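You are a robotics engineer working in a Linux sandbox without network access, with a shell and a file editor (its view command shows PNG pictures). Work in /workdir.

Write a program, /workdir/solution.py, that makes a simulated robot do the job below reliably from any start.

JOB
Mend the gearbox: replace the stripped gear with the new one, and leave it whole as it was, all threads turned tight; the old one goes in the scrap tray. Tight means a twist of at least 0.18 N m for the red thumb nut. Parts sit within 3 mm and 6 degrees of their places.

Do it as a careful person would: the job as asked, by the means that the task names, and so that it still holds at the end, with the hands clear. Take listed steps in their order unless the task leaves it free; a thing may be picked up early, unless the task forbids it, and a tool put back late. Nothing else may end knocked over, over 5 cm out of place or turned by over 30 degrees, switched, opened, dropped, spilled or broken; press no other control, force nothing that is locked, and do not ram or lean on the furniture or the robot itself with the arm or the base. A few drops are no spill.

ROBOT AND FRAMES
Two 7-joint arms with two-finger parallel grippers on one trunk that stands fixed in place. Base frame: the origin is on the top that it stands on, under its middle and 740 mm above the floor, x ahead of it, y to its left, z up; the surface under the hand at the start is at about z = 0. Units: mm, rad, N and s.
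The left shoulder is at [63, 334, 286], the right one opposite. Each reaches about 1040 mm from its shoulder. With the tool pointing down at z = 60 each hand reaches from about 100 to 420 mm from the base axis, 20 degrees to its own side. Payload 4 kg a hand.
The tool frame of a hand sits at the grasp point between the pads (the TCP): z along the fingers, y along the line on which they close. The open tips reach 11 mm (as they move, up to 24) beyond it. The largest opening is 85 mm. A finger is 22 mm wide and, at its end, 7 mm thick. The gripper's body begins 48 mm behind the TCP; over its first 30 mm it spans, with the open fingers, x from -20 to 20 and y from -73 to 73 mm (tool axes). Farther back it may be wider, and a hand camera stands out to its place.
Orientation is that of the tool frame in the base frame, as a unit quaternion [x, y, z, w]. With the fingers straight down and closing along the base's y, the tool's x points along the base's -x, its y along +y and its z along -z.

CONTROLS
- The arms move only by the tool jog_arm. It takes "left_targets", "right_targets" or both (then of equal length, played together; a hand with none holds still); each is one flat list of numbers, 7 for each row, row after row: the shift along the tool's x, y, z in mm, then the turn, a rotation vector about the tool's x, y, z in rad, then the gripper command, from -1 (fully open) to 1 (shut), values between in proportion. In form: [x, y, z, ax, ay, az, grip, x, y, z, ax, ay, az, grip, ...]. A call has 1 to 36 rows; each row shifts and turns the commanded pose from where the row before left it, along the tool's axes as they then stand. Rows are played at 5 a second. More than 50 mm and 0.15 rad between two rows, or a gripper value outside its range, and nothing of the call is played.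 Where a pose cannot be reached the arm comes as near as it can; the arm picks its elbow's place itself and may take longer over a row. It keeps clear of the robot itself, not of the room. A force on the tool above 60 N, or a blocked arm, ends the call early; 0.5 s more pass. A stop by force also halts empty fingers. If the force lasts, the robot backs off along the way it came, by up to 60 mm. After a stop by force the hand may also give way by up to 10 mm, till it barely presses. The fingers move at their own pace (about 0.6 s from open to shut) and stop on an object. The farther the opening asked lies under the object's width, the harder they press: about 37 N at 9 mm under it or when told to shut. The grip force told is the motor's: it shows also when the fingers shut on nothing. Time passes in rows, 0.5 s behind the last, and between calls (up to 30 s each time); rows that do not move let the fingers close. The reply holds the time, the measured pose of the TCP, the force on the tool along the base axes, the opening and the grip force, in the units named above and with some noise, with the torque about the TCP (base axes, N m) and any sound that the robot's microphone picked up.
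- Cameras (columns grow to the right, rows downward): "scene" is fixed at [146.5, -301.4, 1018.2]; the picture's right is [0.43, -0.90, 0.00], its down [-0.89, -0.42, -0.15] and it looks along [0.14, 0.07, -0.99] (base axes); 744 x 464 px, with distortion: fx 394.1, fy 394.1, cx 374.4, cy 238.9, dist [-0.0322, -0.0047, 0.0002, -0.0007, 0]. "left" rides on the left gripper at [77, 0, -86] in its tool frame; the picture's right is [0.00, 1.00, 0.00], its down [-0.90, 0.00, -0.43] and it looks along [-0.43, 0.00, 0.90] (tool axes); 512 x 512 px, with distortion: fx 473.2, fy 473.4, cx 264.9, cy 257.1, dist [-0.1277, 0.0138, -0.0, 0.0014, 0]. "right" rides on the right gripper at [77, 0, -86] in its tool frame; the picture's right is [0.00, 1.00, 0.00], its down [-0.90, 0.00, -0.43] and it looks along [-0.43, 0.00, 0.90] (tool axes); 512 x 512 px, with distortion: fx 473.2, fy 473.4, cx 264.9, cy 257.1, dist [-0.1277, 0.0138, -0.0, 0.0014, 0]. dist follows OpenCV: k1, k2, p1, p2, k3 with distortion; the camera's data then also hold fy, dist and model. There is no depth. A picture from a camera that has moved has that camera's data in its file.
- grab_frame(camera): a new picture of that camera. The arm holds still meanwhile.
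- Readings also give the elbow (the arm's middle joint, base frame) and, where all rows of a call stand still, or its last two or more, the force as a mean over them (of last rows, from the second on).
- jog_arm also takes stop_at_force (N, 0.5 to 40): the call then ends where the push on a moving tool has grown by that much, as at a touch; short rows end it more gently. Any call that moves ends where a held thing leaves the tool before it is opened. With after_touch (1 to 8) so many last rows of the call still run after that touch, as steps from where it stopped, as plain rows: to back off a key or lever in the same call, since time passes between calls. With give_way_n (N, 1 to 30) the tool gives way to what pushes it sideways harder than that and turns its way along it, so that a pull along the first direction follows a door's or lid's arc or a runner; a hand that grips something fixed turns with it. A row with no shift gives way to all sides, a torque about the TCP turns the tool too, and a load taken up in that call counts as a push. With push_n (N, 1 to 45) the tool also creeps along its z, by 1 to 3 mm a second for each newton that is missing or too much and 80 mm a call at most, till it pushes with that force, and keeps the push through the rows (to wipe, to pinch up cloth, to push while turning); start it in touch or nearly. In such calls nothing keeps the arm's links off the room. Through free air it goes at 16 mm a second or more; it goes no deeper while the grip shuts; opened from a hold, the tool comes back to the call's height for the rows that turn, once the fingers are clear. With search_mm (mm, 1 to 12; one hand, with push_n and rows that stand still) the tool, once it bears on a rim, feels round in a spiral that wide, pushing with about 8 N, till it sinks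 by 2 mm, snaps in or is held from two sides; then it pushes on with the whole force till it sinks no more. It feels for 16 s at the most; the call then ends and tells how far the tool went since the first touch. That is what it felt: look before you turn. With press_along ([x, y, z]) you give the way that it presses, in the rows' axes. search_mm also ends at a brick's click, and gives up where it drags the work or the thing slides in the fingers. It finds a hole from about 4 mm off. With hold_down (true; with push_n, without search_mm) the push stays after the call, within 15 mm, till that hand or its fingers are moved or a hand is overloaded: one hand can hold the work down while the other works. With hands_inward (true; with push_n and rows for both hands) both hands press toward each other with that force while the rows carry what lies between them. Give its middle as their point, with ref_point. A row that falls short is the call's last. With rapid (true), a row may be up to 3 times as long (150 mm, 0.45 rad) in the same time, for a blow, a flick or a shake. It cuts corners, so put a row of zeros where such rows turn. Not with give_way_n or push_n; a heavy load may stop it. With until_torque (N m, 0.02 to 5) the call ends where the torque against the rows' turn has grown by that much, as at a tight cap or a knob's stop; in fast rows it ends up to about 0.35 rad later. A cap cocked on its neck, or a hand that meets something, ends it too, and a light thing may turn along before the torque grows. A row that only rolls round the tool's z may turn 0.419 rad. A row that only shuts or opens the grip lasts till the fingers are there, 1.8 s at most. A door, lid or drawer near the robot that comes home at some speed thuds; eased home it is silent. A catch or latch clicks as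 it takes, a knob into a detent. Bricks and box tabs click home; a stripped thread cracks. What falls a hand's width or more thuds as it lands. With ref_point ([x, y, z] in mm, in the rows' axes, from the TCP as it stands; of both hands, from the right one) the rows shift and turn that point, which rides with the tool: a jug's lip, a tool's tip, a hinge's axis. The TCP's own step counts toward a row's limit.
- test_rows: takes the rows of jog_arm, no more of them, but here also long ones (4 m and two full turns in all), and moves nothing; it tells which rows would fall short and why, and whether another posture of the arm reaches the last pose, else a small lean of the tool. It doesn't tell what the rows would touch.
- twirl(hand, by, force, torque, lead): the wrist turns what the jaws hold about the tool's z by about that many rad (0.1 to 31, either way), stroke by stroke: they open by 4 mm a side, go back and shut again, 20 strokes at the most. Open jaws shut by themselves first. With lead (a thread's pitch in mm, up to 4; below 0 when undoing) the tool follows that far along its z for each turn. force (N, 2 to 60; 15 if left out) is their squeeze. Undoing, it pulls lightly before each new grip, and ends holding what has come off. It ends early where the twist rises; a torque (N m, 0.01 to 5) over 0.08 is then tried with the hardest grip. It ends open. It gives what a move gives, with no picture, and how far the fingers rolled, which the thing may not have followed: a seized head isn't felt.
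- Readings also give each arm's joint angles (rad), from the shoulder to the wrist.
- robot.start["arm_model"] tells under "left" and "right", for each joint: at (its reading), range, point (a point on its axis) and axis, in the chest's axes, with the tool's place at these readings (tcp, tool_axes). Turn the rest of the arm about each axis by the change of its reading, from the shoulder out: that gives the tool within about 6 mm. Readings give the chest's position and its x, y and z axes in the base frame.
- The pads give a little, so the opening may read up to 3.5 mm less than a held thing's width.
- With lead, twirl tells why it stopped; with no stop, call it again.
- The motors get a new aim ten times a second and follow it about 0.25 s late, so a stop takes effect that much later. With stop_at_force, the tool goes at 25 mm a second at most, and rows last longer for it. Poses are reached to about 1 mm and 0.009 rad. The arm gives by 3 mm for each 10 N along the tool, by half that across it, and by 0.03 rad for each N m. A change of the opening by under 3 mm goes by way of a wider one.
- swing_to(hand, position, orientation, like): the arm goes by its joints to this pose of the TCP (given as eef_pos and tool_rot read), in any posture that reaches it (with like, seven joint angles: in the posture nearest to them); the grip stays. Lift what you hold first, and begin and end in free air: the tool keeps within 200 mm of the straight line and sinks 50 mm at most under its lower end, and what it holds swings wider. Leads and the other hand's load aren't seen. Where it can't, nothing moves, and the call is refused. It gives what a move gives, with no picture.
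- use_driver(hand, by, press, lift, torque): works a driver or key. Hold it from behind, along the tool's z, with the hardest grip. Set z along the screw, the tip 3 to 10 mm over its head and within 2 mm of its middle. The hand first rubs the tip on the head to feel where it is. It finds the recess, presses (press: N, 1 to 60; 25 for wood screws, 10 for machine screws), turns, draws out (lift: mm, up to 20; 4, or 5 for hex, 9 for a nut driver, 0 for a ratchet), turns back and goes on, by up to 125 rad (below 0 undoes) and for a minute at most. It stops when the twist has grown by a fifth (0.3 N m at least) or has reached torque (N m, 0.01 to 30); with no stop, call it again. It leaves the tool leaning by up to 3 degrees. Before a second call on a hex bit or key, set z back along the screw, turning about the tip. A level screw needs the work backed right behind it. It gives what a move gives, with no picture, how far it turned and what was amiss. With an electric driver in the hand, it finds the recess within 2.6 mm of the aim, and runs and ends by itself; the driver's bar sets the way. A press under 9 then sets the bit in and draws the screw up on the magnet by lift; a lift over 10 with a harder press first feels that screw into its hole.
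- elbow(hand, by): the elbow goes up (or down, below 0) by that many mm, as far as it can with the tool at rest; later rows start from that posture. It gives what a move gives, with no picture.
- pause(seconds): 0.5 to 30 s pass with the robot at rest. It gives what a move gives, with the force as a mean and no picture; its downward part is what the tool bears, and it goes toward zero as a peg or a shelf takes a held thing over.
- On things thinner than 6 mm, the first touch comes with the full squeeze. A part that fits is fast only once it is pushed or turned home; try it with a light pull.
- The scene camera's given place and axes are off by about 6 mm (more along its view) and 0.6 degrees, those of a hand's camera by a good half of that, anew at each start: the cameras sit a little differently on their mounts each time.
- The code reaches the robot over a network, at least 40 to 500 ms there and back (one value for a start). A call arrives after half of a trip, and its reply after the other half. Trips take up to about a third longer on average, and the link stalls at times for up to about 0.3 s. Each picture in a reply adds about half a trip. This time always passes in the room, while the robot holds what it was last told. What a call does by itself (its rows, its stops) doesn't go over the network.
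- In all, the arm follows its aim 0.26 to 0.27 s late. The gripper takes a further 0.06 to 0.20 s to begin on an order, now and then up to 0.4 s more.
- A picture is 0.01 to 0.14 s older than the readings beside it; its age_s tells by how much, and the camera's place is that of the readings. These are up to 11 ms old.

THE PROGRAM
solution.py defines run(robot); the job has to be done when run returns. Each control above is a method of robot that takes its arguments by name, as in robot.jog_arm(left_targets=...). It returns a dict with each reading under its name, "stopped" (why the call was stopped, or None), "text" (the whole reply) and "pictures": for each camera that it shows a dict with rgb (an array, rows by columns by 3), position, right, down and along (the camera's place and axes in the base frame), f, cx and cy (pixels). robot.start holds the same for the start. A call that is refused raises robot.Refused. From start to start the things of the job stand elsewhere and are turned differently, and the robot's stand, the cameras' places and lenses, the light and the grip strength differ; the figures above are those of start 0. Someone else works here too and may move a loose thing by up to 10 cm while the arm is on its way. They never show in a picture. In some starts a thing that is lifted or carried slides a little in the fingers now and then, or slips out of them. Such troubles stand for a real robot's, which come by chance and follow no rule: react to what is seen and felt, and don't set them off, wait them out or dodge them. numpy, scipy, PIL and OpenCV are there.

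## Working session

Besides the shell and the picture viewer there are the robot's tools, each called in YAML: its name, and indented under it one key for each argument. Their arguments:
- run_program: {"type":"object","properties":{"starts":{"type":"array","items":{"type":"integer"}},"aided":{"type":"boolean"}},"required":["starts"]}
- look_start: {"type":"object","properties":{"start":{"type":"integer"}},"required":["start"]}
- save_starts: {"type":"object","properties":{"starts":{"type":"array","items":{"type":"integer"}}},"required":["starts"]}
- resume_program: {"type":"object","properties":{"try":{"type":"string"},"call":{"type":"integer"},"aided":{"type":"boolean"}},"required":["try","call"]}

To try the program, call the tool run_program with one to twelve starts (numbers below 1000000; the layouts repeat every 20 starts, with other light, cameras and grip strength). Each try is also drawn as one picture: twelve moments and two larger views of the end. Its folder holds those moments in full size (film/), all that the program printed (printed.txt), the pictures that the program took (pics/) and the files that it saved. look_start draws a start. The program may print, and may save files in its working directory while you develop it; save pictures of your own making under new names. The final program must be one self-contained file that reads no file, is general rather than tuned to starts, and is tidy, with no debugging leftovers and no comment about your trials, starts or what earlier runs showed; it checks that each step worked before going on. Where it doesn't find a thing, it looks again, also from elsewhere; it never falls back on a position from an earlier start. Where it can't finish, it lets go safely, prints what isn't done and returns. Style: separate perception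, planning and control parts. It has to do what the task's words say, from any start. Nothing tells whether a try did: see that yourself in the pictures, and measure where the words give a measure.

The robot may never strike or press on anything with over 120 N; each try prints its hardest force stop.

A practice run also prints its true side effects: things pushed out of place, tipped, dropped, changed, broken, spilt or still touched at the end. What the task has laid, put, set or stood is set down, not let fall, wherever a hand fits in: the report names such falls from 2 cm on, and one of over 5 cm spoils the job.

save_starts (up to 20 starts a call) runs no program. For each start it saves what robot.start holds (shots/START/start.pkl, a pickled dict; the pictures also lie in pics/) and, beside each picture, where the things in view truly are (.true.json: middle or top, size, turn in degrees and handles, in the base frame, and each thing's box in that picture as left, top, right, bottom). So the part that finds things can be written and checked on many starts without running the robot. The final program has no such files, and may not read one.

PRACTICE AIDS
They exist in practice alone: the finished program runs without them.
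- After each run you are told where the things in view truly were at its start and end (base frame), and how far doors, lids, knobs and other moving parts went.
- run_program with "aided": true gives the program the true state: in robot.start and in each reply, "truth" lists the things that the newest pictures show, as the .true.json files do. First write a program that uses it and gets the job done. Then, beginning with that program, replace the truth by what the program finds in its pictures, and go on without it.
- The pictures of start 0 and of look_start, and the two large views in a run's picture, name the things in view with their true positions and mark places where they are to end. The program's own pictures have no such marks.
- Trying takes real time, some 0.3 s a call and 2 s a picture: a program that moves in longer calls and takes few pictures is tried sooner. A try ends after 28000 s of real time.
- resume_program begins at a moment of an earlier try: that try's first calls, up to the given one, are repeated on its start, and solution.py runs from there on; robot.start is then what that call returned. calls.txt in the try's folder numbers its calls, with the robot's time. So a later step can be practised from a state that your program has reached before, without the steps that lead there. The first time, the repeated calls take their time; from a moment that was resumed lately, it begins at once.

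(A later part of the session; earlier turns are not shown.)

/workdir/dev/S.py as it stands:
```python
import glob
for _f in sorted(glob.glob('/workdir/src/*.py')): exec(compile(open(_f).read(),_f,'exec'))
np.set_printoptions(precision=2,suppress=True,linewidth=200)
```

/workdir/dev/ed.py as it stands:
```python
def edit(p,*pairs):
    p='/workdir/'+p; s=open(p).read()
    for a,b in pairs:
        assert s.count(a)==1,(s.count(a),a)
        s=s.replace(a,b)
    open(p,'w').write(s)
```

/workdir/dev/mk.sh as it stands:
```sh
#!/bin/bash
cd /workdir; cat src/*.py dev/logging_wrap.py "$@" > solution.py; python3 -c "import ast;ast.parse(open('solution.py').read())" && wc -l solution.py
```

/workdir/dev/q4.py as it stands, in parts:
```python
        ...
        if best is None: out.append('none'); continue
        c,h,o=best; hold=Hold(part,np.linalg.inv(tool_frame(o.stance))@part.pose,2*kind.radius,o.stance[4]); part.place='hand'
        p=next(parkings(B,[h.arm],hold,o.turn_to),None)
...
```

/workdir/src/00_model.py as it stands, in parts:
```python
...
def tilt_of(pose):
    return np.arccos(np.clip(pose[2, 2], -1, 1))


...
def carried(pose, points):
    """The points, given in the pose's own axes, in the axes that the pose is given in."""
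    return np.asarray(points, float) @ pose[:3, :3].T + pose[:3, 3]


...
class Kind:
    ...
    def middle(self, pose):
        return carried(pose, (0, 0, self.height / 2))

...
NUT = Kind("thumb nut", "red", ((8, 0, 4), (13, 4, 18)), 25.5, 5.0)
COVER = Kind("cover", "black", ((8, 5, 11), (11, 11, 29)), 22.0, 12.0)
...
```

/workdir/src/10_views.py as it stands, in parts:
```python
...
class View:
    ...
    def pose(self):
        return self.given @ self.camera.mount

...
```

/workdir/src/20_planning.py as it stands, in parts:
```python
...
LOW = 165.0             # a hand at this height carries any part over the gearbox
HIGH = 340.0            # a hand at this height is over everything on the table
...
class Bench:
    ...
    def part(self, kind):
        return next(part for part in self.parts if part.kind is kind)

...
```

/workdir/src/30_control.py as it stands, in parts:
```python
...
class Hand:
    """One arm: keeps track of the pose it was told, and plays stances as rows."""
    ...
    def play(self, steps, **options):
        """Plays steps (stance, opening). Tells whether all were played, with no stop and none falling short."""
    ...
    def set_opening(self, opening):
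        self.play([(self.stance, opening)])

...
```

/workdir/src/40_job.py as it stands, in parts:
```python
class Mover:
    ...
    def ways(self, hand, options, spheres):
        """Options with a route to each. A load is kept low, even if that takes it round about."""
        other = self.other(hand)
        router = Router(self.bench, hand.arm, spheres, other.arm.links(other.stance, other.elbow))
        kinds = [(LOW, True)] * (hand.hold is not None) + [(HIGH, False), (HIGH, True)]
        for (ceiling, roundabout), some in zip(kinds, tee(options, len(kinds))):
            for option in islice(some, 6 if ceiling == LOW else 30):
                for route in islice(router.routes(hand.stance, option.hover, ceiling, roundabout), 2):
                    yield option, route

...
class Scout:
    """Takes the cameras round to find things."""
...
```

```bash
cd /workdir/dev; python3 - <<'EOF'
from ed import edit
edit('src/40_job.py',('''        """Options with a route to each. A load is kept low, even if that takes it round about."""
''','''        """Options with a route to each. It is worth going round about to keep a load low, or for the best option."""
'''),('''        kinds = [(LOW, True)] * (hand.hold is not None) + [(HIGH, False), (HIGH, True)]
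        for (ceiling, roundabout), some in zip(kinds, tee(options, len(kinds))):
            for option in islice(some, 6 if ceiling == LOW else 30):
''','''        rounds = [(LOW, 6, True)] * (hand.hold is not None) + list(product([HIGH], (1, 30), (False, True)))
        for (ceiling, count, roundabout), some in zip(rounds, tee(options, len(rounds))):
            for option in islice(some, count):
'''))
EOF
(python3 fake.py /tmp/o2.png 9 13 1 4 5 7 > /tmp/f1.txt 2>&1 &) ; python3 fake.py /tmp/o3.png 0 6 8 10 11 16; sleep 10; cat /tmp/f1.txt
```

```text
0 left sim 993 calls 534 cpu 22 |thu l ^137>ta |thu l ^137>ta |thu l ^137>ta |cov l ^137>ta |lon l ^127>ta |sho l ^120>ta |ora l ^143>ta |gre l ^128>ta |str l ^130>tr/0.24 |new l ^130>se/-0.24 |gre l ^128>se |ora l ^143>se |lon l ^127>se |sho l ^120>se |cov l ^137>se |thu l ^137>se |thu l ^137>se |thu l ^137>se
6 left sim 1007 calls 537 cpu 38 |thu l ^137>ta |thu l ^137>ta |thu l ^137>ta |cov l ^137>ta |lon l ^127>ta |sho l ^120>ta |ora l ^143>ta |gre l ^128>ta |str l ^129>tr/-0.12 |new l ^128>se |gre l ^128>se |ora l ^143>se |lon l ^127>se |sho l ^120>se |cov l ^137>se |thu l ^137>se |thu l ^137>se |thu l ^137>se
8 left sim 1222 calls 586 cpu 23 |thu l ^137>ta |thu l ^137>ta |thu l ^139>ta/0.24 |cov l ^137>ta |lon l ^127>ta |sho l ^120>ta |ora l ^143>ta |gre l ^128>ta |str l ^128>ta |str r ^122>tr |new l ^128>se |gre l ^128>se |ora l ^143>se |lon l ^127>se |sho l ^120>se |cov l ^137>se |thu l ^137>se |thu l ^137>se |thu l ^139>se/0.24
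10 right sim 1057 calls 559 cpu 27 |thu r ^137>ta |thu r ^137>ta |thu r ^137>ta |cov r ^137>ta |lon r ^127>ta |sho r ^120>ta |ora r ^143>ta |gre r ^128>ta |str r ^129>tr/-0.12 |new r ^128>se |gre r ^128>se |ora r ^143>se |lon r ^127>se |sho r ^120>se |cov r ^137>se |thu r ^137>se |thu r ^137>se |thu r ^137>se
11 left sim 1002 calls 533 cpu 29 |thu l ^137>ta |thu l ^137>ta |thu l ^137>ta |cov l ^137>ta |lon l ^127>ta |sho l ^120>ta |ora l ^143>ta |gre l ^128>ta |str l ^130>tr/0.24 |new l ^128>se |gre l ^128>se |ora l ^143>se |lon l ^127>se |sho l ^120>se |cov l ^137>se |thu l ^137>se |thu l ^137>se |thu l ^137>se
16 right sim 1018 calls 548 cpu 27 |thu r ^137>ta |thu r ^137>ta |thu r ^137>ta |cov r ^137>ta |lon r ^127>ta |sho r ^120>ta |ora r ^143>ta |gre r ^128>ta |str r ^128>tr |new r ^128>se |gre r ^128>se |ora r ^143>se |lon r ^127>se |sho r ^120>se |cov r ^137>se |thu r ^137>se |thu r ^137>se |thu r ^137>se
9 right sim 1008 calls 529 cpu 23 |thu r ^137>ta |thu r ^137>ta |thu r ^137>ta |cov r ^137>ta |lon r ^127>ta |sho r ^120>ta |ora r ^143>ta |gre r ^128>ta |str r ^129>tr/-0.12 |new r ^128>se |gre r ^128>se |ora r ^143>se |lon r ^127>se |sho r ^120>se |cov r ^137>se |thu r ^137>se |thu r ^137>se |thu r ^137>se
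13 right sim 1071 calls 557 cpu 36 |thu r ^137>ta |thu r ^137>ta |thu r ^137>ta |cov r ^137>ta |lon r ^127>ta |sho r ^120>ta |ora r ^143>ta |gre r ^128>ta |str r ^128>tr |new r ^131>se/0.35 |gre r ^128>se |ora r ^143>se |lon r ^127>se |sho r ^120>se |cov r ^137>se |thu r ^137>se |thu r ^137>se |thu r ^137>se
1 left sim 1041 calls 549 cpu 20 |thu l ^137>ta |thu l ^137>ta |thu l ^137>ta |cov l ^137>ta |lon l ^127>ta |sho l ^120>ta |ora l ^143>ta |gre l ^128>ta |str l ^128>ta |str r ^97>tr |new l ^128>se |gre l ^128>se |ora l ^143>se |lon l ^127>se |sho l ^120>se |cov l ^137>se |thu l ^137>se |thu l ^137>se |thu l ^137>se
4 left sim 1220 calls 589 cpu 25 |thu l ^137>ta |thu l ^137>ta |thu l ^139>ta/0.24 |cov l ^137>ta |lon l ^127>ta |sho l ^120>ta |ora l ^143>ta |gre l ^128>ta |str l ^128>ta |str r ^122>tr |new l ^128>se |gre l ^128>se |ora l ^143>se |lon l ^127>se |sho l ^120>se |cov l ^137>se |thu l ^137>se |thu l ^137>se |thu l ^139>se/0.24
5 left sim 1058 calls 554 cpu 27 |thu l ^137>ta |thu l ^137>ta |thu l ^137>ta |cov l ^137>ta |lon l ^127>ta |sho l ^120>ta |ora l ^143>ta |gre l ^128>ta |str l ^128>ta |str r ^97>tr |new l ^128>se |gre l ^128>se |ora l ^143>se |lon l ^127>se |sho l ^120>se |cov l ^137>se |thu l ^137>se |thu l ^137>se |thu l ^137>se
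7 right sim 1009 calls 533 cpu 27 |thu r ^137>ta |thu r ^137>ta |thu r ^137>ta |cov r ^137>ta |lon r ^127>ta |sho r ^120>ta |ora r ^143>ta |gre r ^128>ta |str r ^129>tr/-0.12 |new r ^128>se |gre r ^128>se |ora r ^143>se |lon r ^127>se |sho r ^120>se |cov r ^137>se |thu r ^137>se |thu r ^137>se |thu r ^137>se
```

```bash
cd /workdir/dev; sed -i 's/part.pose,2\*kind.radius,o.stance\[4\])/part.pose,o.width,o.stance[4])/' q4.py; (python3 q4.py 0 > /tmp/q0.txt 2>&1 &); time python3 q4.py 9; sleep 5; cat /tmp/q0.txt
cat > inject.py <<'EOF'

_travel=Hand.travel; RNG={}; DROPS={}
P_DROP=lambda kind: 0.12 if kind is NUT else 0.15 if kind is COVER else 0.25
def travel(self,up,across,opening=None):
    if 'r' not in RNG: RNG['r']=np.random.default_rng(int(self.robot.start['pictures']['scene']['rgb'].sum()))
    rng=RNG['r']; h=self.hold
    if h is None or 'turn_over' in STATE['tag'] or 'put_aside' in STATE['tag'] or DROPS.get((id(h.part),len(STATE['job'].steps_left))) or rng.random()>P_DROP(h.part.kind): return _travel(self,up,across,opening)
    DROPS[id(h.part),len(STATE['job'].steps_left)]=1
    steps=self.steps(up)+self.steps(across,start=up[-1]); k=int(rng.integers(0,len(steps)))
    self.play(steps[:k]+[(s,h.width+9) for s,_ in steps[k:k+2]])
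    say('INJECT',h.part.name,'row',k,'of',len(steps),'at',self.pose[:3,3],'in box',carried(np.linalg.inv(STATE['job'].bench.box),self.pose[:3,3]))
    self.set_opening(0)
Hand.travel=travel
_find=Scout.find
def find(self,part):
    try: _find(self,part)
    finally: say('      find result',tr(part.kind,part.pose[:3,3]),'mine',part.kind.middle(part.pose),'t%.0f'%np.degrees(tilt_of(part.pose)))
Scout.find=find
EOF
```

```text
thumb nut 180 0.75>-0.82 t90 d3 | 0.75>-0.82 t90 d3 | 0.75>-0.82 t90 d3 | none | -0.60>0.97 t90 d4 | 0.75>-0.82 t90 d3 | 0.90>-0.67 t90 d1 | -0.60>0.97 t90 d4 | 0.90>-0.67 t90 d1 | -0.60>0.97 t90 d4
thumb nut 90 -0.30>1.05 t13 d1 | 0.60>-0.90 t4 d0 | -0.15>-0.15 t90 d0 | -0.30>1.05 t13 d1 | -0.30>1.05 t13 d1 | -0.30>1.05 t13 d1 | -0.30>1.05 t13 d1 | -0.45>-0.45 t90 d-0 | 0.60>-0.90 t4 d0 | -0.30>1.05 t13 d1
short sleeve 90 -0.30>1.05 t13 d6 | -0.30>1.05 t13 d6 | -0.30>1.05 t13 d6 | -0.15>-0.15 t90 d0 | -0.30>1.05 t13 d6 | -0.30>1.05 t13 d6 | -0.30>1.05 t13 d6 | -0.30>1.05 t13 d6 | -0.30>1.05 t13 d6 | 0.45>-0.90 t13 d5
long sleeve 90 0.75>-0.82 t0 d3 | 0.30>0.30 t90 d0 | -0.30>1.05 t13 d0 | 0.45>-0.90 t13 d-0 | 1.05>-0.52 t0 d0 | -0.30>1.05 t13 d0 | -0.30>1.05 t13 d0 | -0.30>1.05 t13 d0 | -0.45>1.05 t4 d1 | -0.45>1.05 t4 d1
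new gear 180 -0.90>1.05 t68 d0 | -0.60>0.97 t90 d-0 | -0.90>1.05 t68 d-0 | -0.90>1.05 t68 d0 | -0.90>1.05 t68 d0 | -0.90>1.05 t68 d0 | -0.60>0.97 t90 d0 | 1.05>-0.90 t68 d0 | -0.60>0.97 t90 d0 | -0.60>0.97 t90 d0
new gear 139 -0.30>-0.30 t140 d-0 | -0.90>1.05 t28 d0 | -0.90>1.05 t28 d0 | -0.30>1.05 t62 d0 | 0.00>0.00 t140 d-0 | -0.75>1.05 t37 d0 | 0.45>0.45 t140 d-0 | -0.15>-0.15 t140 d0 | 1.05>-0.90 t28 d0 | -0.60>1.05 t45 d-0
orange gear 120 -0.15>1.05 t52 d-0 | 0.75>-0.90 t26 d-0 | -0.60>1.05 t26 d0 | -0.15>1.05 t52 d0 | 0.00>1.05 t60 d0 | -0.60>1.05 t26 d0 | -0.60>1.05 t26 d0 | 0.30>-0.90 t52 d0 | 1.05>-0.90 t9 d0 | none
thumb nut 180 0.75>-0.82 t90 d3 | -0.60>0.97 t90 d4 | -0.60>0.97 t90 d4 | 0.90>-0.67 t90 d1 | -0.60>0.97 t90 d4 | 1.05>-0.52 t90 d0 | -0.60>0.97 t90 d4 | -0.60>0.97 t90 d4 | -0.90>0.67 t90 d1 | -0.60>0.97 t90 d4
thumb nut 90 0.00>0.00 t90 d0 | -0.30>1.05 t13 d1 | 0.15>0.15 t90 d-0 | -0.30>1.05 t13 d1 | -0.30>1.05 t13 d1 | -0.30>1.05 t13 d1 | 0.00>0.00 t90 d0 | 0.00>0.00 t90 d-0 | -0.30>1.05 t13 d2 | -0.15>-0.15 t90 d0
short sleeve 90 -0.30>1.05 t13 d6 | -0.30>1.05 t13 d6 | -0.30>1.05 t13 d6 | -0.30>1.05 t13 d6 | 0.45>-0.90 t13 d5 | 0.45>-0.90 t13 d5 | -0.30>1.05 t13 d6 | -0.30>1.05 t13 d6 | -0.45>1.05 t4 d7 | -0.30>1.05 t13 d6
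long sleeve 90 -0.45>1.05 t4 d1 | -0.30>1.05 t13 d0 | -0.30>1.05 t13 d0 | -0.30>1.05 t13 d0 | -0.30>1.05 t13 d0 | -0.30>1.05 t13 d0 | -0.30>1.05 t13 d0 | -0.30>1.05 t13 d0 | -0.15>-0.15 t90 d0 | -0.30>1.05 t13 d0
new gear 180 -0.90>1.05 t68 d0 | -0.90>1.05 t68 d0 | -0.90>1.05 t68 d0 | 1.05>-0.90 t68 d-0 | -0.90>1.05 t68 d-0 | -0.60>0.97 t90 d0 | -0.90>1.05 t68 d0 | -0.90>1.05 t68 d0 | -0.90>1.05 t68 d0 | -0.90>1.05 t68 d0
new gear 139 0.45>0.45 t140 d0 | -0.60>1.05 t45 d-0 | 0.00>0.87 t90 d0 | 0.00>-0.87 t90 d-0 | 0.15>1.02 t90 d0 | 0.00>-0.87 t90 d0 | -0.30>-0.30 t140 d0 | 0.00>-0.87 t90 d0 | -0.30>1.05 t62 d0 | -0.90>1.05 t28 d0
orange gear 120 0.00>1.05 t60 d0 | -0.15>-0.15 t120 d0 | 0.15>-0.90 t60 d-0 | -0.60>1.05 t26 d0 | -0.15>1.05 t52 d-0 | -0.60>1.05 t26 d0 | -0.15>1.05 t52 d-0 | -0.45>1.05 t34 d-0 | 0.00>-0.53 t90 d-0 | -0.30>1.05 t43 d0
real	1m11.586s
user	1m10.498s
sys	0m0.211s
```

```bash
cd /workdir; rm -rf data/src_v3; cp -r src data/src_v3; dev/mk.sh dev/watch.py dev/inject.py; rm -rf runs/024_* runs/025_* runs/026_*/pics.pk runs/027_*/pics.pk; df -h . | tail -1
```

```text
2261 solution.py
/dev/vda        252G  7.5G   74G  10% /
```

run_program:
  starts: [60,61,62,63,64,66,68,71,73,74,76,78]
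  aided: true

```text
start 60: the program ran to its end; ended at 2278 s after 1208 calls; force stops 0; side effects: none; picture: runs/029_start60/film.png
truly, at the start (base frame, mm): new gear middle [122.0, -245.0, 10.0], turned -51.0 degrees; green gear middle [264.0, -172.0, 42.0], turned -45.0 degrees; orange output gear middle [291.0, -199.0, 64.0], turned -45.0 degrees; long sleeve middle [238.0, -146.0, 54.0], turned -45.0 degrees; short sleeve middle [264.0, -172.0, 59.0], turned -45.0 degrees; clear gearbox cover middle [260.0, -168.0, 82.0], turned -45.0 degrees; red thumb nut middle [172.0, -125.0, 81.0], turned -45.0 degrees; red thumb nut middle [217.0, -80.0, 81.0], turned -45.0 degrees; red thumb nut middle [325.0, -233.0, 81.0], turned -45.0 degrees; stripped gear middle [239.0, -144.0, 31.0], turned -45.0 degrees; scrap tray top [467.0, -353.0, 4.0], turned -45.0 degrees; scrap tray middle [467.0, -353.0, 18.0], turned -45.0 degrees; leaflet middle [603.0, 1.0, 133.0], turned -40.0 degrees; small stock bin middle [732.0, -520.0, 35.0], turned -45.0 degrees
truly, at the end (base frame, mm): new gear middle [238.0, -146.0, 31.0], turned -128.0 degrees; green gear middle [264.0, -172.0, 42.0], turned -33.0 degrees; orange output gear middle [291.0, -199.0, 64.0], turned -50.0 degrees; long sleeve middle [238.0, -146.0, 54.0], turned -157.0 degrees; short sleeve middle [264.0, -171.0, 59.0], turned -45.0 degrees; clear gearbox cover middle [259.0, -168.0, 81.0], turned -45.0 degrees; red thumb nut middle [172.0, -125.0, 81.0], turned -31.0 degrees; red thumb nut middle [217.0, -80.0, 81.0], turned -63.0 degrees; red thumb nut middle [325.0, -233.0, 81.0], turned -64.0 degrees; stripped gear middle [456.0, -343.0, 14.0], turned -75.0 degrees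; scrap tray top [467.0, -353.0, 4.0], turned -45.0 degrees; leaflet middle [603.0, 1.0, 133.0], turned -40.0 degrees
Trying again: something is in the way of the cover.
Trying again: the stripped gear is not in the fingers.
Trying again: the long sleeve is not in the fingers.
Trying again: the fingers did not get hold of the long sleeve.
Done: the new gear is in, the nuts are tight, and the stripped gear is in the scrap tray.

start 61: the program ran to its end; ended at 2487 s after 1607 calls; force stops 0; side effects: none; picture: runs/029_start61/film.png
truly, at the start (base frame, mm): new gear middle [233.0, 85.0, 10.0], turned -177.0 degrees; green gear middle [215.0, -258.0, 42.0], turned -90.0 degrees; orange output gear middle [215.0, -296.0, 64.0], turned -90.0 degrees; long sleeve middle [215.0, -221.0, 54.0], turned -90.0 degrees; clear gearbox cover middle [215.0, -252.0, 82.0], turned -90.0 degrees; red thumb nut middle [183.0, -160.0, 81.0], turned -90.0 degrees; red thumb nut middle [247.0, -160.0, 81.0], turned -90.0 degrees; red thumb nut middle [215.0, -344.0, 81.0], turned -90.0 degrees; stripped gear middle [217.0, -221.0, 31.0], turned -90.0 degrees; scrap tray top [230.0, -530.0, 4.0], turned -90.0 degrees; leaflet middle [585.0, -142.0, 133.0], turned -71.0 degrees; scrap tray middle [230.0, -530.0, 18.0], turned -90.0 degrees
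truly, at the end (base frame, mm): new gear middle [215.0, -222.0, 31.0], turned -159.0 degrees; green gear middle [334.0, -183.0, 12.0], turned -61.0 degrees; orange output gear middle [177.0, 8.0, 21.0], turned -92.0 degrees; long sleeve middle [271.0, -15.0, 13.0], turned -87.0 degrees; short sleeve middle [368.0, -137.0, 7.0], turned -79.0 degrees; clear gearbox cover middle [360.0, 157.0, 15.0], turned 154.0 degrees; red thumb nut middle [216.0, -46.0, 9.0], turned -24.0 degrees; red thumb nut middle [352.0, -212.0, 9.0], turned 33.0 degrees; red thumb nut middle [299.0, -87.0, 9.0], turned 150.0 degrees; stripped gear middle [232.0, -532.0, 14.0], turned -154.0 degrees; scrap tray top [230.0, -530.0, 4.0], turned -90.0 degrees; small stock bin middle [300.0, -835.0, 35.0], turned -90.0 degrees; scrap tray middle [230.0, -530.0, 18.0], turned -90.0 degrees; small stock bin middle [300.0, 335.0, 35.0], turned -90.0 degrees
Trying again: the stripped gear is not in the fingers.
Trying again: the new gear is not in the fingers.
Trying again: the green gear is not in the fingers.
Trying again: the fingers did not get hold of the green gear.
Trying again: the fingers did not get hold of the green gear.
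Trying again: the green gear was not found.
Trying again: the fingers did not get hold of the green gear.
Trying again: the fingers did not get hold of the green gear.
Trying again: the green gear was not found.
Giving up: Stuck('the green gear could not be brought to the seat').
Not done: green gear to the seat, orange gear to the seat, long sleeve to the seat, short sleeve to the seat, cover to the seat, thumb nut to the seat, thumb nut to the seat, thumb nut to the seat.

start 62: the program ran to its end; ended at 1724 s after 1102 calls; force stops 0; side effects: none; picture: runs/029_start62/film.png
truly, at the start (base frame, mm): new gear middle [279.0, 277.0, 10.0], turned -8.0 degrees; green gear middle [215.0, 42.0, 42.0], turned -90.0 degrees; orange output gear middle [215.0, 4.0, 64.0], turned -90.0 degrees; long sleeve middle [215.0, 79.0, 54.0], turned -90.0 degrees; short sleeve middle [215.0, 42.0, 59.0], turned -90.0 degrees; clear gearbox cover middle [215.0, 48.0, 82.0], turned -90.0 degrees; red thumb nut middle [183.0, 140.0, 81.0], turned -90.0 degrees; red thumb nut middle [247.0, 140.0, 81.0], turned -90.0 degrees; red thumb nut middle [215.0, -44.0, 81.0], turned -90.0 degrees; stripped gear middle [217.0, 79.0, 31.0], turned -90.0 degrees; scrap tray top [230.0, -230.0, 4.0], turned -90.0 degrees; leaflet middle [531.0, 77.0, 133.0], turned -99.0 degrees; scrap tray middle [230.0, -230.0, 18.0], turned -90.0 degrees; small stock bin middle [300.0, 635.0, 35.0], turned -90.0 degrees
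truly, at the end (base frame, mm): new gear middle [215.0, 79.0, 31.0], turned -6.0 degrees; green gear middle [215.0, 42.0, 42.0], turned -162.0 degrees; orange output gear middle [215.0, 4.0, 64.0], turned -84.0 degrees; long sleeve middle [215.0, 78.0, 54.0], turned -78.0 degrees; short sleeve middle [215.0, 42.0, 59.0], turned -90.0 degrees; clear gearbox cover middle [214.0, 48.0, 81.0], turned -90.0 degrees; red thumb nut middle [183.0, 140.0, 81.0], turned -102.0 degrees; red thumb nut middle [247.0, 140.0, 81.0], turned 150.0 degrees; red thumb nut middle [215.0, -44.0, 81.0], turned -72.0 degrees; stripped gear middle [238.0, -211.0, 14.0], turned -101.0 degrees; scrap tray top [230.0, -230.0, 4.0], turned -90.0 degrees; scrap tray middle [230.0, -230.0, 18.0], turned -90.0 degrees; leaflet middle [531.0, 77.0, 133.0], turned -99.0 degrees
Trying again: the cover is not in the fingers.
Trying again: the long sleeve is not in the fingers.
Trying again: the orange gear is not in the fingers.
Trying again: the green gear is not in the fingers.
Done: the new gear is in, the nuts are tight, and the stripped gear is in the scrap tray.

start 63: the program ran to its end; ended at 6017 s after 3744 calls; force stops 0; side effects: none; picture: runs/029_start63/film.png
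truly, at the start (base frame, mm): new gear middle [135.0, 36.0, 10.0], turned 77.0 degrees; green gear middle [215.0, -258.0, 42.0], turned -90.0 degrees; orange output gear middle [215.0, -296.0, 64.0], turned -90.0 degrees; long sleeve middle [215.0, -221.0, 54.0], turned -90.0 degrees; clear gearbox cover middle [215.0, -252.0, 82.0], turned -90.0 degrees; red thumb nut middle [183.0, -160.0, 81.0], turned -90.0 degrees; red thumb nut middle [247.0, -160.0, 81.0], turned -90.0 degrees; red thumb nut middle [215.0, -344.0, 81.0], turned -90.0 degrees; stripped gear middle [217.0, -221.0, 31.0], turned -90.0 degrees; scrap tray middle [230.0, -530.0, 18.0], turned -90.0 degrees; small stock bin middle [300.0, -835.0, 35.0], turned -90.0 degrees; leaflet middle [565.0, -312.0, 133.0], turned -104.0 degrees
truly, at the end (base frame, mm): new gear middle [215.0, -221.0, 31.0], turned 35.0 degrees; green gear middle [215.0, -258.0, 42.0], turned -107.0 degrees; orange output gear middle [215.0, -296.0, 64.0], turned -96.0 degrees; long sleeve middle [150.0, -171.0, 10.0], turned 167.0 degrees; short sleeve middle [270.0, -89.0, 7.0], turned -87.0 degrees; clear gearbox cover middle [308.0, 50.0, 15.0], turned -25.0 degrees; red thumb nut middle [223.0, -63.0, 9.0], turned 37.0 degrees; red thumb nut middle [322.0, -66.0, 9.0], turned 17.0 degrees; red thumb nut middle [368.0, -159.0, 9.0], turned 119.0 degrees; stripped gear middle [217.0, -509.0, 14.0], turned -125.0 degrees; scrap tray top [230.0, -530.0, 4.0], turned -90.0 degrees; scrap tray middle [230.0, -530.0, 18.0], turned -90.0 degrees; leaflet middle [565.0, -312.0, 133.0], turned -104.0 degrees
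Trying again: the short sleeve is not in the fingers.
Trying again: the long sleeve is not in the fingers.
Trying again: no hand can take hold of the fallen long sleeve.
Trying again: the fingers did not get hold of the long sleeve.
Trying again: no hand can take hold of the fallen long sleeve.
Trying again: the fingers did not get hold of the long sleeve.
Trying again: the long sleeve was not found.
Trying again: no hand can take hold of the fallen long sleeve.
Trying again: no hand can take hold of the fallen long sleeve.
Trying again: the fingers did not get hold of the long sleeve.
Giving up: Stuck('the long sleeve could not be brought to the seat').
Not done: long sleeve to the seat, short sleeve to the seat, cover to the seat, thumb nut to the seat, thumb nut to the seat, thumb nut to the seat.

start 64: the program ran to its end; ended at 2843 s after 1823 calls; force stops 0; side effects: none; picture: runs/029_start64/film.png
truly, at the start (base frame, mm): new gear middle [235.0, 22.0, 10.0], turned -180.0 degrees; green gear middle [215.0, -308.0, 42.0], turned -90.0 degrees; orange output gear middle [215.0, -346.0, 64.0], turned -90.0 degrees; long sleeve middle [215.0, -271.0, 54.0], turned -90.0 degrees; short sleeve middle [215.0, -308.0, 59.0], turned -90.0 degrees; clear gearbox cover middle [215.0, -302.0, 82.0], turned -90.0 degrees; red thumb nut middle [183.0, -210.0, 81.0], turned -90.0 degrees; red thumb nut middle [247.0, -210.0, 81.0], turned -90.0 degrees; red thumb nut middle [215.0, -394.0, 81.0], turned -90.0 degrees; stripped gear middle [217.0, -271.0, 31.0], turned -90.0 degrees; leaflet middle [499.0, -418.0, 133.0], turned -88.0 degrees; scrap tray middle [230.0, -580.0, 18.0], turned -90.0 degrees
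truly, at the end (base frame, mm): new gear middle [235.0, 22.0, 10.0], turned -180.0 degrees; green gear middle [322.0, 79.0, 10.0], turned -59.0 degrees; orange output gear middle [153.0, -42.0, 21.0], turned -99.0 degrees; long sleeve middle [151.0, -136.0, 13.0], turned -79.0 degrees; short sleeve middle [273.0, -63.0, 7.0], turned -113.0 degrees; clear gearbox cover middle [460.0, -53.0, 15.0], turned 111.0 degrees; red thumb nut middle [224.0, -112.0, 9.0], turned 36.0 degrees; red thumb nut middle [321.0, -110.0, 9.0], turned -67.0 degrees; red thumb nut middle [345.0, -15.0, 9.0], turned 118.0 degrees; stripped gear middle [239.0, -582.0, 14.0], turned -160.0 degrees; scrap tray top [230.0, -580.0, 4.0], turned -90.0 degrees; scrap tray middle [230.0, -580.0, 18.0], turned -90.0 degrees; small stock bin middle [300.0, -885.0, 35.0], turned -90.0 degrees
Trying again: the thumb nut is not in the fingers.
Trying again: the stripped gear is not in the fingers.
Trying again: the fingers did not get hold of the stripped gear.
Trying again: the stripped gear was not found.
Trying again: the fingers did not get hold of the stripped gear.
Trying again: the stripped gear was not found.
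Trying again: the fingers did not get hold of the stripped gear.
Trying again: the stripped gear was not found.
Giving up: Stuck('the stripped gear could not be brought to the tray').
Not done: stripped gear to the tray, new gear to the seat, green gear to the seat, orange gear to the seat, long sleeve to the seat, short sleeve to the seat, cover to the seat, thumb nut to the seat, thumb nut to the seat, thumb nut to the seat.

start 66: the program ran to its end; ended at 1938 s after 1154 calls; force stops 0; side effects: none; picture: runs/029_start66/film.png
truly, at the start (base frame, mm): new gear middle [313.0, -72.0, 10.0], turned 116.0 degrees; green gear middle [228.0, -136.0, 42.0], turned -45.0 degrees; orange output gear middle [255.0, -163.0, 64.0], turned -45.0 degrees; long sleeve middle [203.0, -111.0, 54.0], turned -45.0 degrees; short sleeve middle [228.0, -136.0, 59.0], turned -45.0 degrees; clear gearbox cover middle [224.0, -132.0, 82.0], turned -45.0 degrees; red thumb nut middle [136.0, -90.0, 81.0], turned -45.0 degrees; red thumb nut middle [182.0, -45.0, 81.0], turned -45.0 degrees; red thumb nut middle [289.0, -197.0, 81.0], turned -45.0 degrees; stripped gear middle [204.0, -109.0, 31.0], turned -45.0 degrees; scrap tray top [431.0, -318.0, 4.0], turned -45.0 degrees; leaflet middle [521.0, -6.0, 133.0], turned -35.0 degrees; scrap tray middle [431.0, -318.0, 18.0], turned -45.0 degrees; small stock bin middle [697.0, -484.0, 35.0], turned -45.0 degrees
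truly, at the end (base frame, mm): new gear middle [203.0, -110.0, 31.0], turned 80.0 degrees; green gear middle [228.0, -136.0, 42.0], turned 118.0 degrees; orange output gear middle [256.0, -163.0, 64.0], turned -50.0 degrees; long sleeve middle [203.0, -110.0, 54.0], turned -89.0 degrees; short sleeve middle [228.0, -136.0, 59.0], turned -101.0 degrees; clear gearbox cover middle [224.0, -132.0, 81.0], turned -45.0 degrees; red thumb nut middle [136.0, -90.0, 81.0], turned 5.0 degrees; red thumb nut middle [182.0, -45.0, 81.0], turned -42.0 degrees; red thumb nut middle [289.0, -197.0, 81.0], turned -36.0 degrees; stripped gear middle [417.0, -311.0, 14.0], turned 171.0 degrees; scrap tray top [431.0, -318.0, 4.0], turned -45.0 degrees; leaflet middle [521.0, -6.0, 133.0], turned -35.0 degrees
Trying again: the thumb nut is not in the fingers.
Trying again: the green gear is not in the fingers.
Trying again: the fingers did not get hold of the long sleeve.
Trying again: the short sleeve is not in the fingers.
Done: the new gear is in, the nuts are tight, and the stripped gear is in the scrap tray.

start 68: the program ran to its end; ended at 5844 s after 3343 calls; force stops 0; side effects: none; picture: runs/029_start68/film.png
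truly, at the start (base frame, mm): new gear middle [292.0, -6.0, 10.0], turned -172.0 degrees; green gear middle [215.0, -308.0, 42.0], turned -90.0 degrees; orange output gear middle [215.0, -346.0, 64.0], turned -90.0 degrees; long sleeve middle [215.0, -271.0, 54.0], turned -90.0 degrees; short sleeve middle [215.0, -308.0, 59.0], turned -90.0 degrees; clear gearbox cover middle [215.0, -302.0, 82.0], turned -90.0 degrees; red thumb nut middle [183.0, -210.0, 81.0], turned -90.0 degrees; red thumb nut middle [247.0, -210.0, 81.0], turned -90.0 degrees; red thumb nut middle [215.0, -394.0, 81.0], turned -90.0 degrees; stripped gear middle [217.0, -271.0, 31.0], turned -90.0 degrees; leaflet middle [541.0, -283.0, 133.0], turned -89.0 degrees; scrap tray middle [230.0, -580.0, 18.0], turned -90.0 degrees
truly, at the end (base frame, mm): new gear middle [292.0, -6.0, 10.0], turned -172.0 degrees; green gear middle [215.0, -308.0, 42.0], turned -90.0 degrees; orange output gear middle [215.0, -346.0, 64.0], turned -90.0 degrees; long sleeve middle [7.0, -294.0, 7.0], turned -85.0 degrees; short sleeve middle [215.0, -308.0, 59.0], turned -90.0 degrees; clear gearbox cover middle [406.0, 86.0, 15.0], turned 149.0 degrees; red thumb nut middle [223.0, -113.0, 9.0], turned 37.0 degrees; red thumb nut middle [296.0, -134.0, 9.0], turned -19.0 degrees; red thumb nut middle [200.0, -40.0, 9.0], turned 128.0 degrees; stripped gear middle [217.0, -271.0, 31.0], turned -90.0 degrees; scrap tray top [219.0, -570.0, 4.0], turned -77.0 degrees; scrap tray middle [219.0, -570.0, 18.0], turned -77.0 degrees; leaflet middle [541.0, -283.0, 133.0], turned -89.0 degrees; small stock bin middle [300.0, 285.0, 35.0], turned -90.0 degrees
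Trying again: the long sleeve is not in the fingers.
Trying again: no hand can take hold of the fallen long sleeve.
Trying again: no hand can take hold of the fallen long sleeve.
Trying again: the fingers did not get hold of the long sleeve.
Trying again: the fingers did not get hold of the long sleeve.
Trying again: no hand can take hold of the fallen long sleeve.
Trying again: the fingers did not get hold of the long sleeve.
Trying again: the fingers did not get hold of the long sleeve.
Trying again: the long sleeve was not found.
Giving up: Stuck('the long sleeve could not be brought to the table').
Not done: long sleeve to the table, short sleeve to the table, orange gear to the table, green gear to the table, stripped gear to the tray, new gear to the seat, green gear to the seat, orange gear to the seat, long sleeve to the seat, short sleeve to the seat, cover to the seat, thumb nut to the seat, thumb nut to the seat, thumb nut to the seat.

start 71: the program ran to its end; ended at 1673 s after 1046 calls; force stops 0; side effects: none; picture: runs/029_start71/film.png
truly, at the start (base frame, mm): new gear middle [212.0, -322.0, 10.0], turned -20.0 degrees; green gear middle [264.0, -172.0, 42.0], turned -45.0 degrees; orange output gear middle [291.0, -199.0, 64.0], turned -45.0 degrees; long sleeve middle [238.0, -146.0, 54.0], turned -45.0 degrees; short sleeve middle [264.0, -172.0, 59.0], turned -45.0 degrees; clear gearbox cover middle [260.0, -168.0, 82.0], turned -45.0 degrees; red thumb nut middle [172.0, -125.0, 81.0], turned -45.0 degrees; red thumb nut middle [217.0, -80.0, 81.0], turned -45.0 degrees; red thumb nut middle [325.0, -233.0, 81.0], turned -45.0 degrees; stripped gear middle [239.0, -144.0, 31.0], turned -45.0 degrees;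 scrap tray top [467.0, -353.0, 4.0], turned -45.0 degrees; leaflet middle [513.0, -70.0, 133.0], turned -31.0 degrees; scrap tray middle [467.0, -353.0, 18.0], turned -45.0 degrees
truly, at the end (base frame, mm): new gear middle [238.0, -146.0, 31.0], turned -3.0 degrees; green gear middle [263.0, -172.0, 42.0], turned -36.0 degrees; orange output gear middle [291.0, -199.0, 64.0], turned -49.0 degrees; long sleeve middle [238.0, -146.0, 54.0], turned -175.0 degrees; short sleeve middle [264.0, -172.0, 59.0], turned -45.0 degrees; clear gearbox cover middle [259.0, -168.0, 81.0], turned -45.0 degrees; red thumb nut middle [172.0, -125.0, 81.0], turned -42.0 degrees; red thumb nut middle [217.0, -80.0, 81.0], turned -35.0 degrees; red thumb nut middle [325.0, -233.0, 81.0], turned -40.0 degrees; stripped gear middle [456.0, -343.0, 14.0], turned -45.0 degrees; scrap tray top [467.0, -353.0, 4.0], turned -45.0 degrees; leaflet middle [513.0, -70.0, 133.0], turned -31.0 degrees
Trying again: the long sleeve is not in the fingers.
Trying again: the new gear is not in the fingers.
Done: the new gear is in, the nuts are tight, and the stripped gear is in the scrap tray.

start 73: the program ran to its end; ended at 3279 s after 1741 calls; force stops 0; side effects: none; picture: runs/029_start73/film.png
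truly, at the start (base frame, mm): green gear middle [215.0, 142.0, 42.0], turned -90.0 degrees; orange output gear middle [215.0, 104.0, 64.0], turned -90.0 degrees; long sleeve middle [215.0, 179.0, 54.0], turned -90.0 degrees; short sleeve middle [215.0, 142.0, 59.0], turned -90.0 degrees; clear gearbox cover middle [215.0, 148.0, 82.0], turned -90.0 degrees; red thumb nut middle [183.0, 240.0, 81.0], turned -90.0 degrees; red thumb nut middle [247.0, 240.0, 81.0], turned -90.0 degrees; red thumb nut middle [215.0, 56.0, 81.0], turned -90.0 degrees; stripped gear middle [217.0, 179.0, 31.0], turned -90.0 degrees; scrap tray top [221.0, -37.0, 4.0], turned 82.0 degrees; small stock bin middle [300.0, 735.0, 35.0], turned -90.0 degrees; leaflet middle [492.0, 232.0, 133.0], turned -99.0 degrees; scrap tray middle [221.0, -37.0, 18.0], turned 82.0 degrees
truly, at the end (base frame, mm): green gear middle [414.0, -41.0, 10.0], turned 120.0 degrees; orange output gear middle [273.0, -184.0, 21.0], turned -123.0 degrees; long sleeve middle [104.0, 152.0, 13.0], turned -91.0 degrees; short sleeve middle [344.0, -39.0, 7.0], turned -100.0 degrees; clear gearbox cover middle [477.0, -240.0, 15.0], turned -135.0 degrees; red thumb nut middle [345.0, -112.0, 9.0], turned 96.0 degrees; red thumb nut middle [441.0, -111.0, 9.0], turned -43.0 degrees; red thumb nut middle [368.0, -208.0, 9.0], turned -167.0 degrees; stripped gear middle [217.0, -23.0, 14.0], turned -140.0 degrees; scrap tray top [221.0, -37.0, 4.0], turned 82.0 degrees; leaflet middle [492.0, 232.0, 133.0], turned -99.0 degrees; scrap tray middle [221.0, -37.0, 18.0], turned 82.0 degrees
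Trying again: the long sleeve is not in the fingers.
Trying again: the short sleeve is not in the fingers.
Trying again: the short sleeve is not where it was.
Trying again: the stripped gear is not in the fingers.
Trying again: the fingers did not get hold of the stripped gear.
Trying again: the stripped gear was not found.
Trying again: the fingers did not get hold of the stripped gear.
Trying again: the stripped gear was not found.
Trying again: the fingers did not get hold of the stripped gear.
Trying again: the stripped gear was not found.
Giving up: Stuck('the stripped gear could not be brought to the tray').
Not done: stripped gear to the tray, new gear to the seat, green gear to the seat, orange gear to the seat, long sleeve to the seat, short sleeve to the seat, cover to the seat, thumb nut to the seat, thumb nut to the seat, thumb nut to the seat.

start 74: the program ran to its end; ended at 5840 s after 3275 calls; force stops 0; side effects: none; picture: runs/029_start74/film.png
truly, at the start (base frame, mm): new gear middle [203.0, -101.0, 10.0], turned -35.0 degrees; green gear middle [215.0, -308.0, 42.0], turned -90.0 degrees; orange output gear middle [215.0, -346.0, 64.0], turned -90.0 degrees; long sleeve middle [215.0, -271.0, 54.0], turned -90.0 degrees; clear gearbox cover middle [215.0, -302.0, 82.0], turned -90.0 degrees; red thumb nut middle [183.0, -210.0, 81.0], turned -90.0 degrees; red thumb nut middle [247.0, -210.0, 81.0], turned -90.0 degrees; red thumb nut middle [215.0, -394.0, 81.0], turned -90.0 degrees; stripped gear middle [217.0, -271.0, 31.0], turned -90.0 degrees; leaflet middle [586.0, -336.0, 133.0], turned -93.0 degrees
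truly, at the end (base frame, mm): new gear middle [215.0, -272.0, 31.0], turned -34.0 degrees; green gear middle [215.0, -308.0, 42.0], turned -102.0 degrees; orange output gear middle [215.0, -346.0, 64.0], turned -56.0 degrees; long sleeve middle [215.0, -272.0, 54.0], turned -88.0 degrees; short sleeve middle [242.0, -230.0, 25.0], turned 114.0 degrees; clear gearbox cover middle [213.0, 26.0, 15.0], turned -151.0 degrees; red thumb nut middle [344.0, -137.0, 9.0], turned 21.0 degrees; red thumb nut middle [297.0, -65.0, 9.0], turned 15.0 degrees; red thumb nut middle [393.0, -65.0, 9.0], turned 149.0 degrees; stripped gear middle [232.0, -578.0, 14.0], turned 140.0 degrees; scrap tray top [230.0, -580.0, 4.0], turned -90.0 degrees; small stock bin middle [300.0, 285.0, 35.0], turned -90.0 degrees
Trying again: the short sleeve is not in the fingers.
Trying again: the orange gear is not in the fingers.
Trying again: the stripped gear is not in the fingers.
Trying again: the orange gear is not in the fingers.
Trying again: the short sleeve is not in the fingers.
Trying again: no hand can take hold of the fallen short sleeve.
Trying again: no hand can take hold of the fallen short sleeve.
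Trying again: the fingers did not get hold of the short sleeve.
Trying again: no hand can take hold of the fallen short sleeve.
Trying again: no hand can take hold of the fallen short sleeve.
Trying again: the short sleeve was not found.
Trying again: no hand can take hold of the fallen short sleeve.
Trying again: no hand can take hold of the fallen short sleeve.
Giving up: Stuck('the short sleeve could not be brought to the seat').
Not done: short sleeve to the seat, cover to the seat, thumb nut to the seat, thumb nut to the seat, thumb nut to the seat.

start 76: the program ran to its end; ended at 2385 s after 1331 calls; force stops 0; side effects: none; picture: runs/029_start76/film.png
truly, at the start (base frame, mm): new gear middle [418.0, 166.0, 10.0], turned 135.0 degrees; green gear middle [253.0, 161.0, 42.0], turned -135.0 degrees; orange output gear middle [225.0, 133.0, 64.0], turned -135.0 degrees; long sleeve middle [278.0, 186.0, 54.0], turned -135.0 degrees; short sleeve middle [253.0, 161.0, 59.0], turned -135.0 degrees; clear gearbox cover middle [257.0, 165.0, 82.0], turned -135.0 degrees; red thumb nut middle [299.0, 252.0, 81.0], turned -135.0 degrees; red thumb nut middle [344.0, 207.0, 81.0], turned -135.0 degrees; red thumb nut middle [192.0, 100.0, 81.0], turned -135.0 degrees; stripped gear middle [280.0, 185.0, 31.0], turned -135.0 degrees; scrap tray top [161.0, 4.0, 4.0], turned 35.0 degrees; leaflet middle [488.0, -18.0, 133.0], turned -125.0 degrees; small stock bin middle [732.0, 520.0, 35.0], turned -135.0 degrees; scrap tray middle [161.0, 4.0, 18.0], turned 35.0 degrees
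truly, at the end (base frame, mm): new gear middle [418.0, 166.0, 10.0], turned 135.0 degrees; green gear middle [297.0, 67.0, 13.0], turned 176.0 degrees; orange output gear middle [201.0, 321.0, 21.0], turned -153.0 degrees; long sleeve middle [223.0, 248.0, 13.0], turned -49.0 degrees; short sleeve middle [176.0, 199.0, 7.0], turned -68.0 degrees; clear gearbox cover middle [24.0, 169.0, 15.0], turned -148.0 degrees; red thumb nut middle [176.0, 247.0, 9.0], turned -32.0 degrees; red thumb nut middle [322.0, 54.0, 9.0], turned 12.0 degrees; red thumb nut middle [368.0, 103.0, 9.0], turned -8.0 degrees; stripped gear middle [280.0, 185.0, 31.0], turned -135.0 degrees; scrap tray top [161.0, 4.0, 4.0], turned 35.0 degrees; leaflet middle [488.0, -18.0, 133.0], turned -125.0 degrees; scrap tray middle [161.0, 4.0, 18.0], turned 35.0 degrees; small stock bin middle [732.0, 520.0, 35.0], turned -135.0 degrees
Trying again: the long sleeve is not in the fingers.
Trying again: the green gear is not in the fingers.
Trying again: the fingers did not get hold of the green gear.
Trying again: the fingers did not get hold of the green gear.
Trying again: the green gear was not found.
Trying again: the fingers did not get hold of the green gear.
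Trying again: the fingers did not get hold of the green gear.
Trying again: the green gear was not found.
Giving up: Stuck('the green gear could not be brought to the table').
Not done: green gear to the table, stripped gear to the tray, new gear to the seat, green gear to the seat, orange gear to the seat, long sleeve to the seat, short sleeve to the seat, cover to the seat, thumb nut to the seat, thumb nut to the seat, thumb nut to the seat.

start 78: the program ran to its end; ended at 2420 s after 1752 calls; force stops 0; side effects: none; picture: runs/029_start78/film.png
truly, at the start (base frame, mm): new gear middle [257.0, 279.0, 10.0], turned -176.0 degrees; green gear middle [215.0, 42.0, 42.0], turned -90.0 degrees; orange output gear middle [215.0, 4.0, 64.0], turned -90.0 degrees; long sleeve middle [215.0, 79.0, 54.0], turned -90.0 degrees; short sleeve middle [215.0, 42.0, 59.0], turned -90.0 degrees; clear gearbox cover middle [215.0, 48.0, 82.0], turned -90.0 degrees; red thumb nut middle [183.0, 140.0, 81.0], turned -90.0 degrees; red thumb nut middle [247.0, 140.0, 81.0], turned -90.0 degrees; red thumb nut middle [215.0, -44.0, 81.0], turned -90.0 degrees; stripped gear middle [217.0, 79.0, 31.0], turned -90.0 degrees; scrap tray top [230.0, -230.0, 4.0], turned -90.0 degrees; leaflet middle [598.0, 60.0, 133.0], turned -84.0 degrees; scrap tray middle [230.0, -230.0, 18.0], turned -90.0 degrees
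truly, at the end (base frame, mm): new gear middle [257.0, 279.0, 10.0], turned -176.0 degrees; green gear middle [176.0, 225.0, 10.0], turned -87.0 degrees; orange output gear middle [400.0, 137.0, 21.0], turned 161.0 degrees; long sleeve middle [344.0, 200.0, 13.0], turned -118.0 degrees; short sleeve middle [368.0, -156.0, 7.0], turned -153.0 degrees; clear gearbox cover middle [482.0, -338.0, 15.0], turned -119.0 degrees; red thumb nut middle [372.0, 8.0, 9.0], turned -26.0 degrees; red thumb nut middle [369.0, -88.0, 9.0], turned -39.0 degrees; red thumb nut middle [345.0, 80.0, 9.0], turned -35.0 degrees; stripped gear middle [243.0, -220.0, 14.0], turned 71.0 degrees; scrap tray top [230.0, -230.0, 4.0], turned -90.0 degrees; leaflet middle [598.0, 60.0, 133.0], turned -84.0 degrees; scrap tray middle [230.0, -230.0, 18.0], turned -90.0 degrees; small stock bin middle [300.0, -535.0, 35.0], turned -90.0 degrees
Trying again: something is in the way of the cover.
Trying again: the short sleeve is not in the fingers.
Trying again: the orange gear is not in the fingers.
Trying again: the stripped gear is not in the fingers.
Trying again: the right hand found no way.
Trying again: the fingers did not get hold of the stripped gear.
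Trying again: the stripped gear was not found.
Trying again: the right hand found no way.
Trying again: the fingers did not get hold of the stripped gear.
Trying again: the stripped gear was not found.
Giving up: Stuck('the stripped gear could not be brought to the tray').
Not done: stripped gear to the tray, new gear to the seat, green gear to the seat, orange gear to the seat, long sleeve to the seat, short sleeve to the seat, cover to the seat, thumb nut to the seat, thumb nut to the seat, thumb nut to the seat.
```

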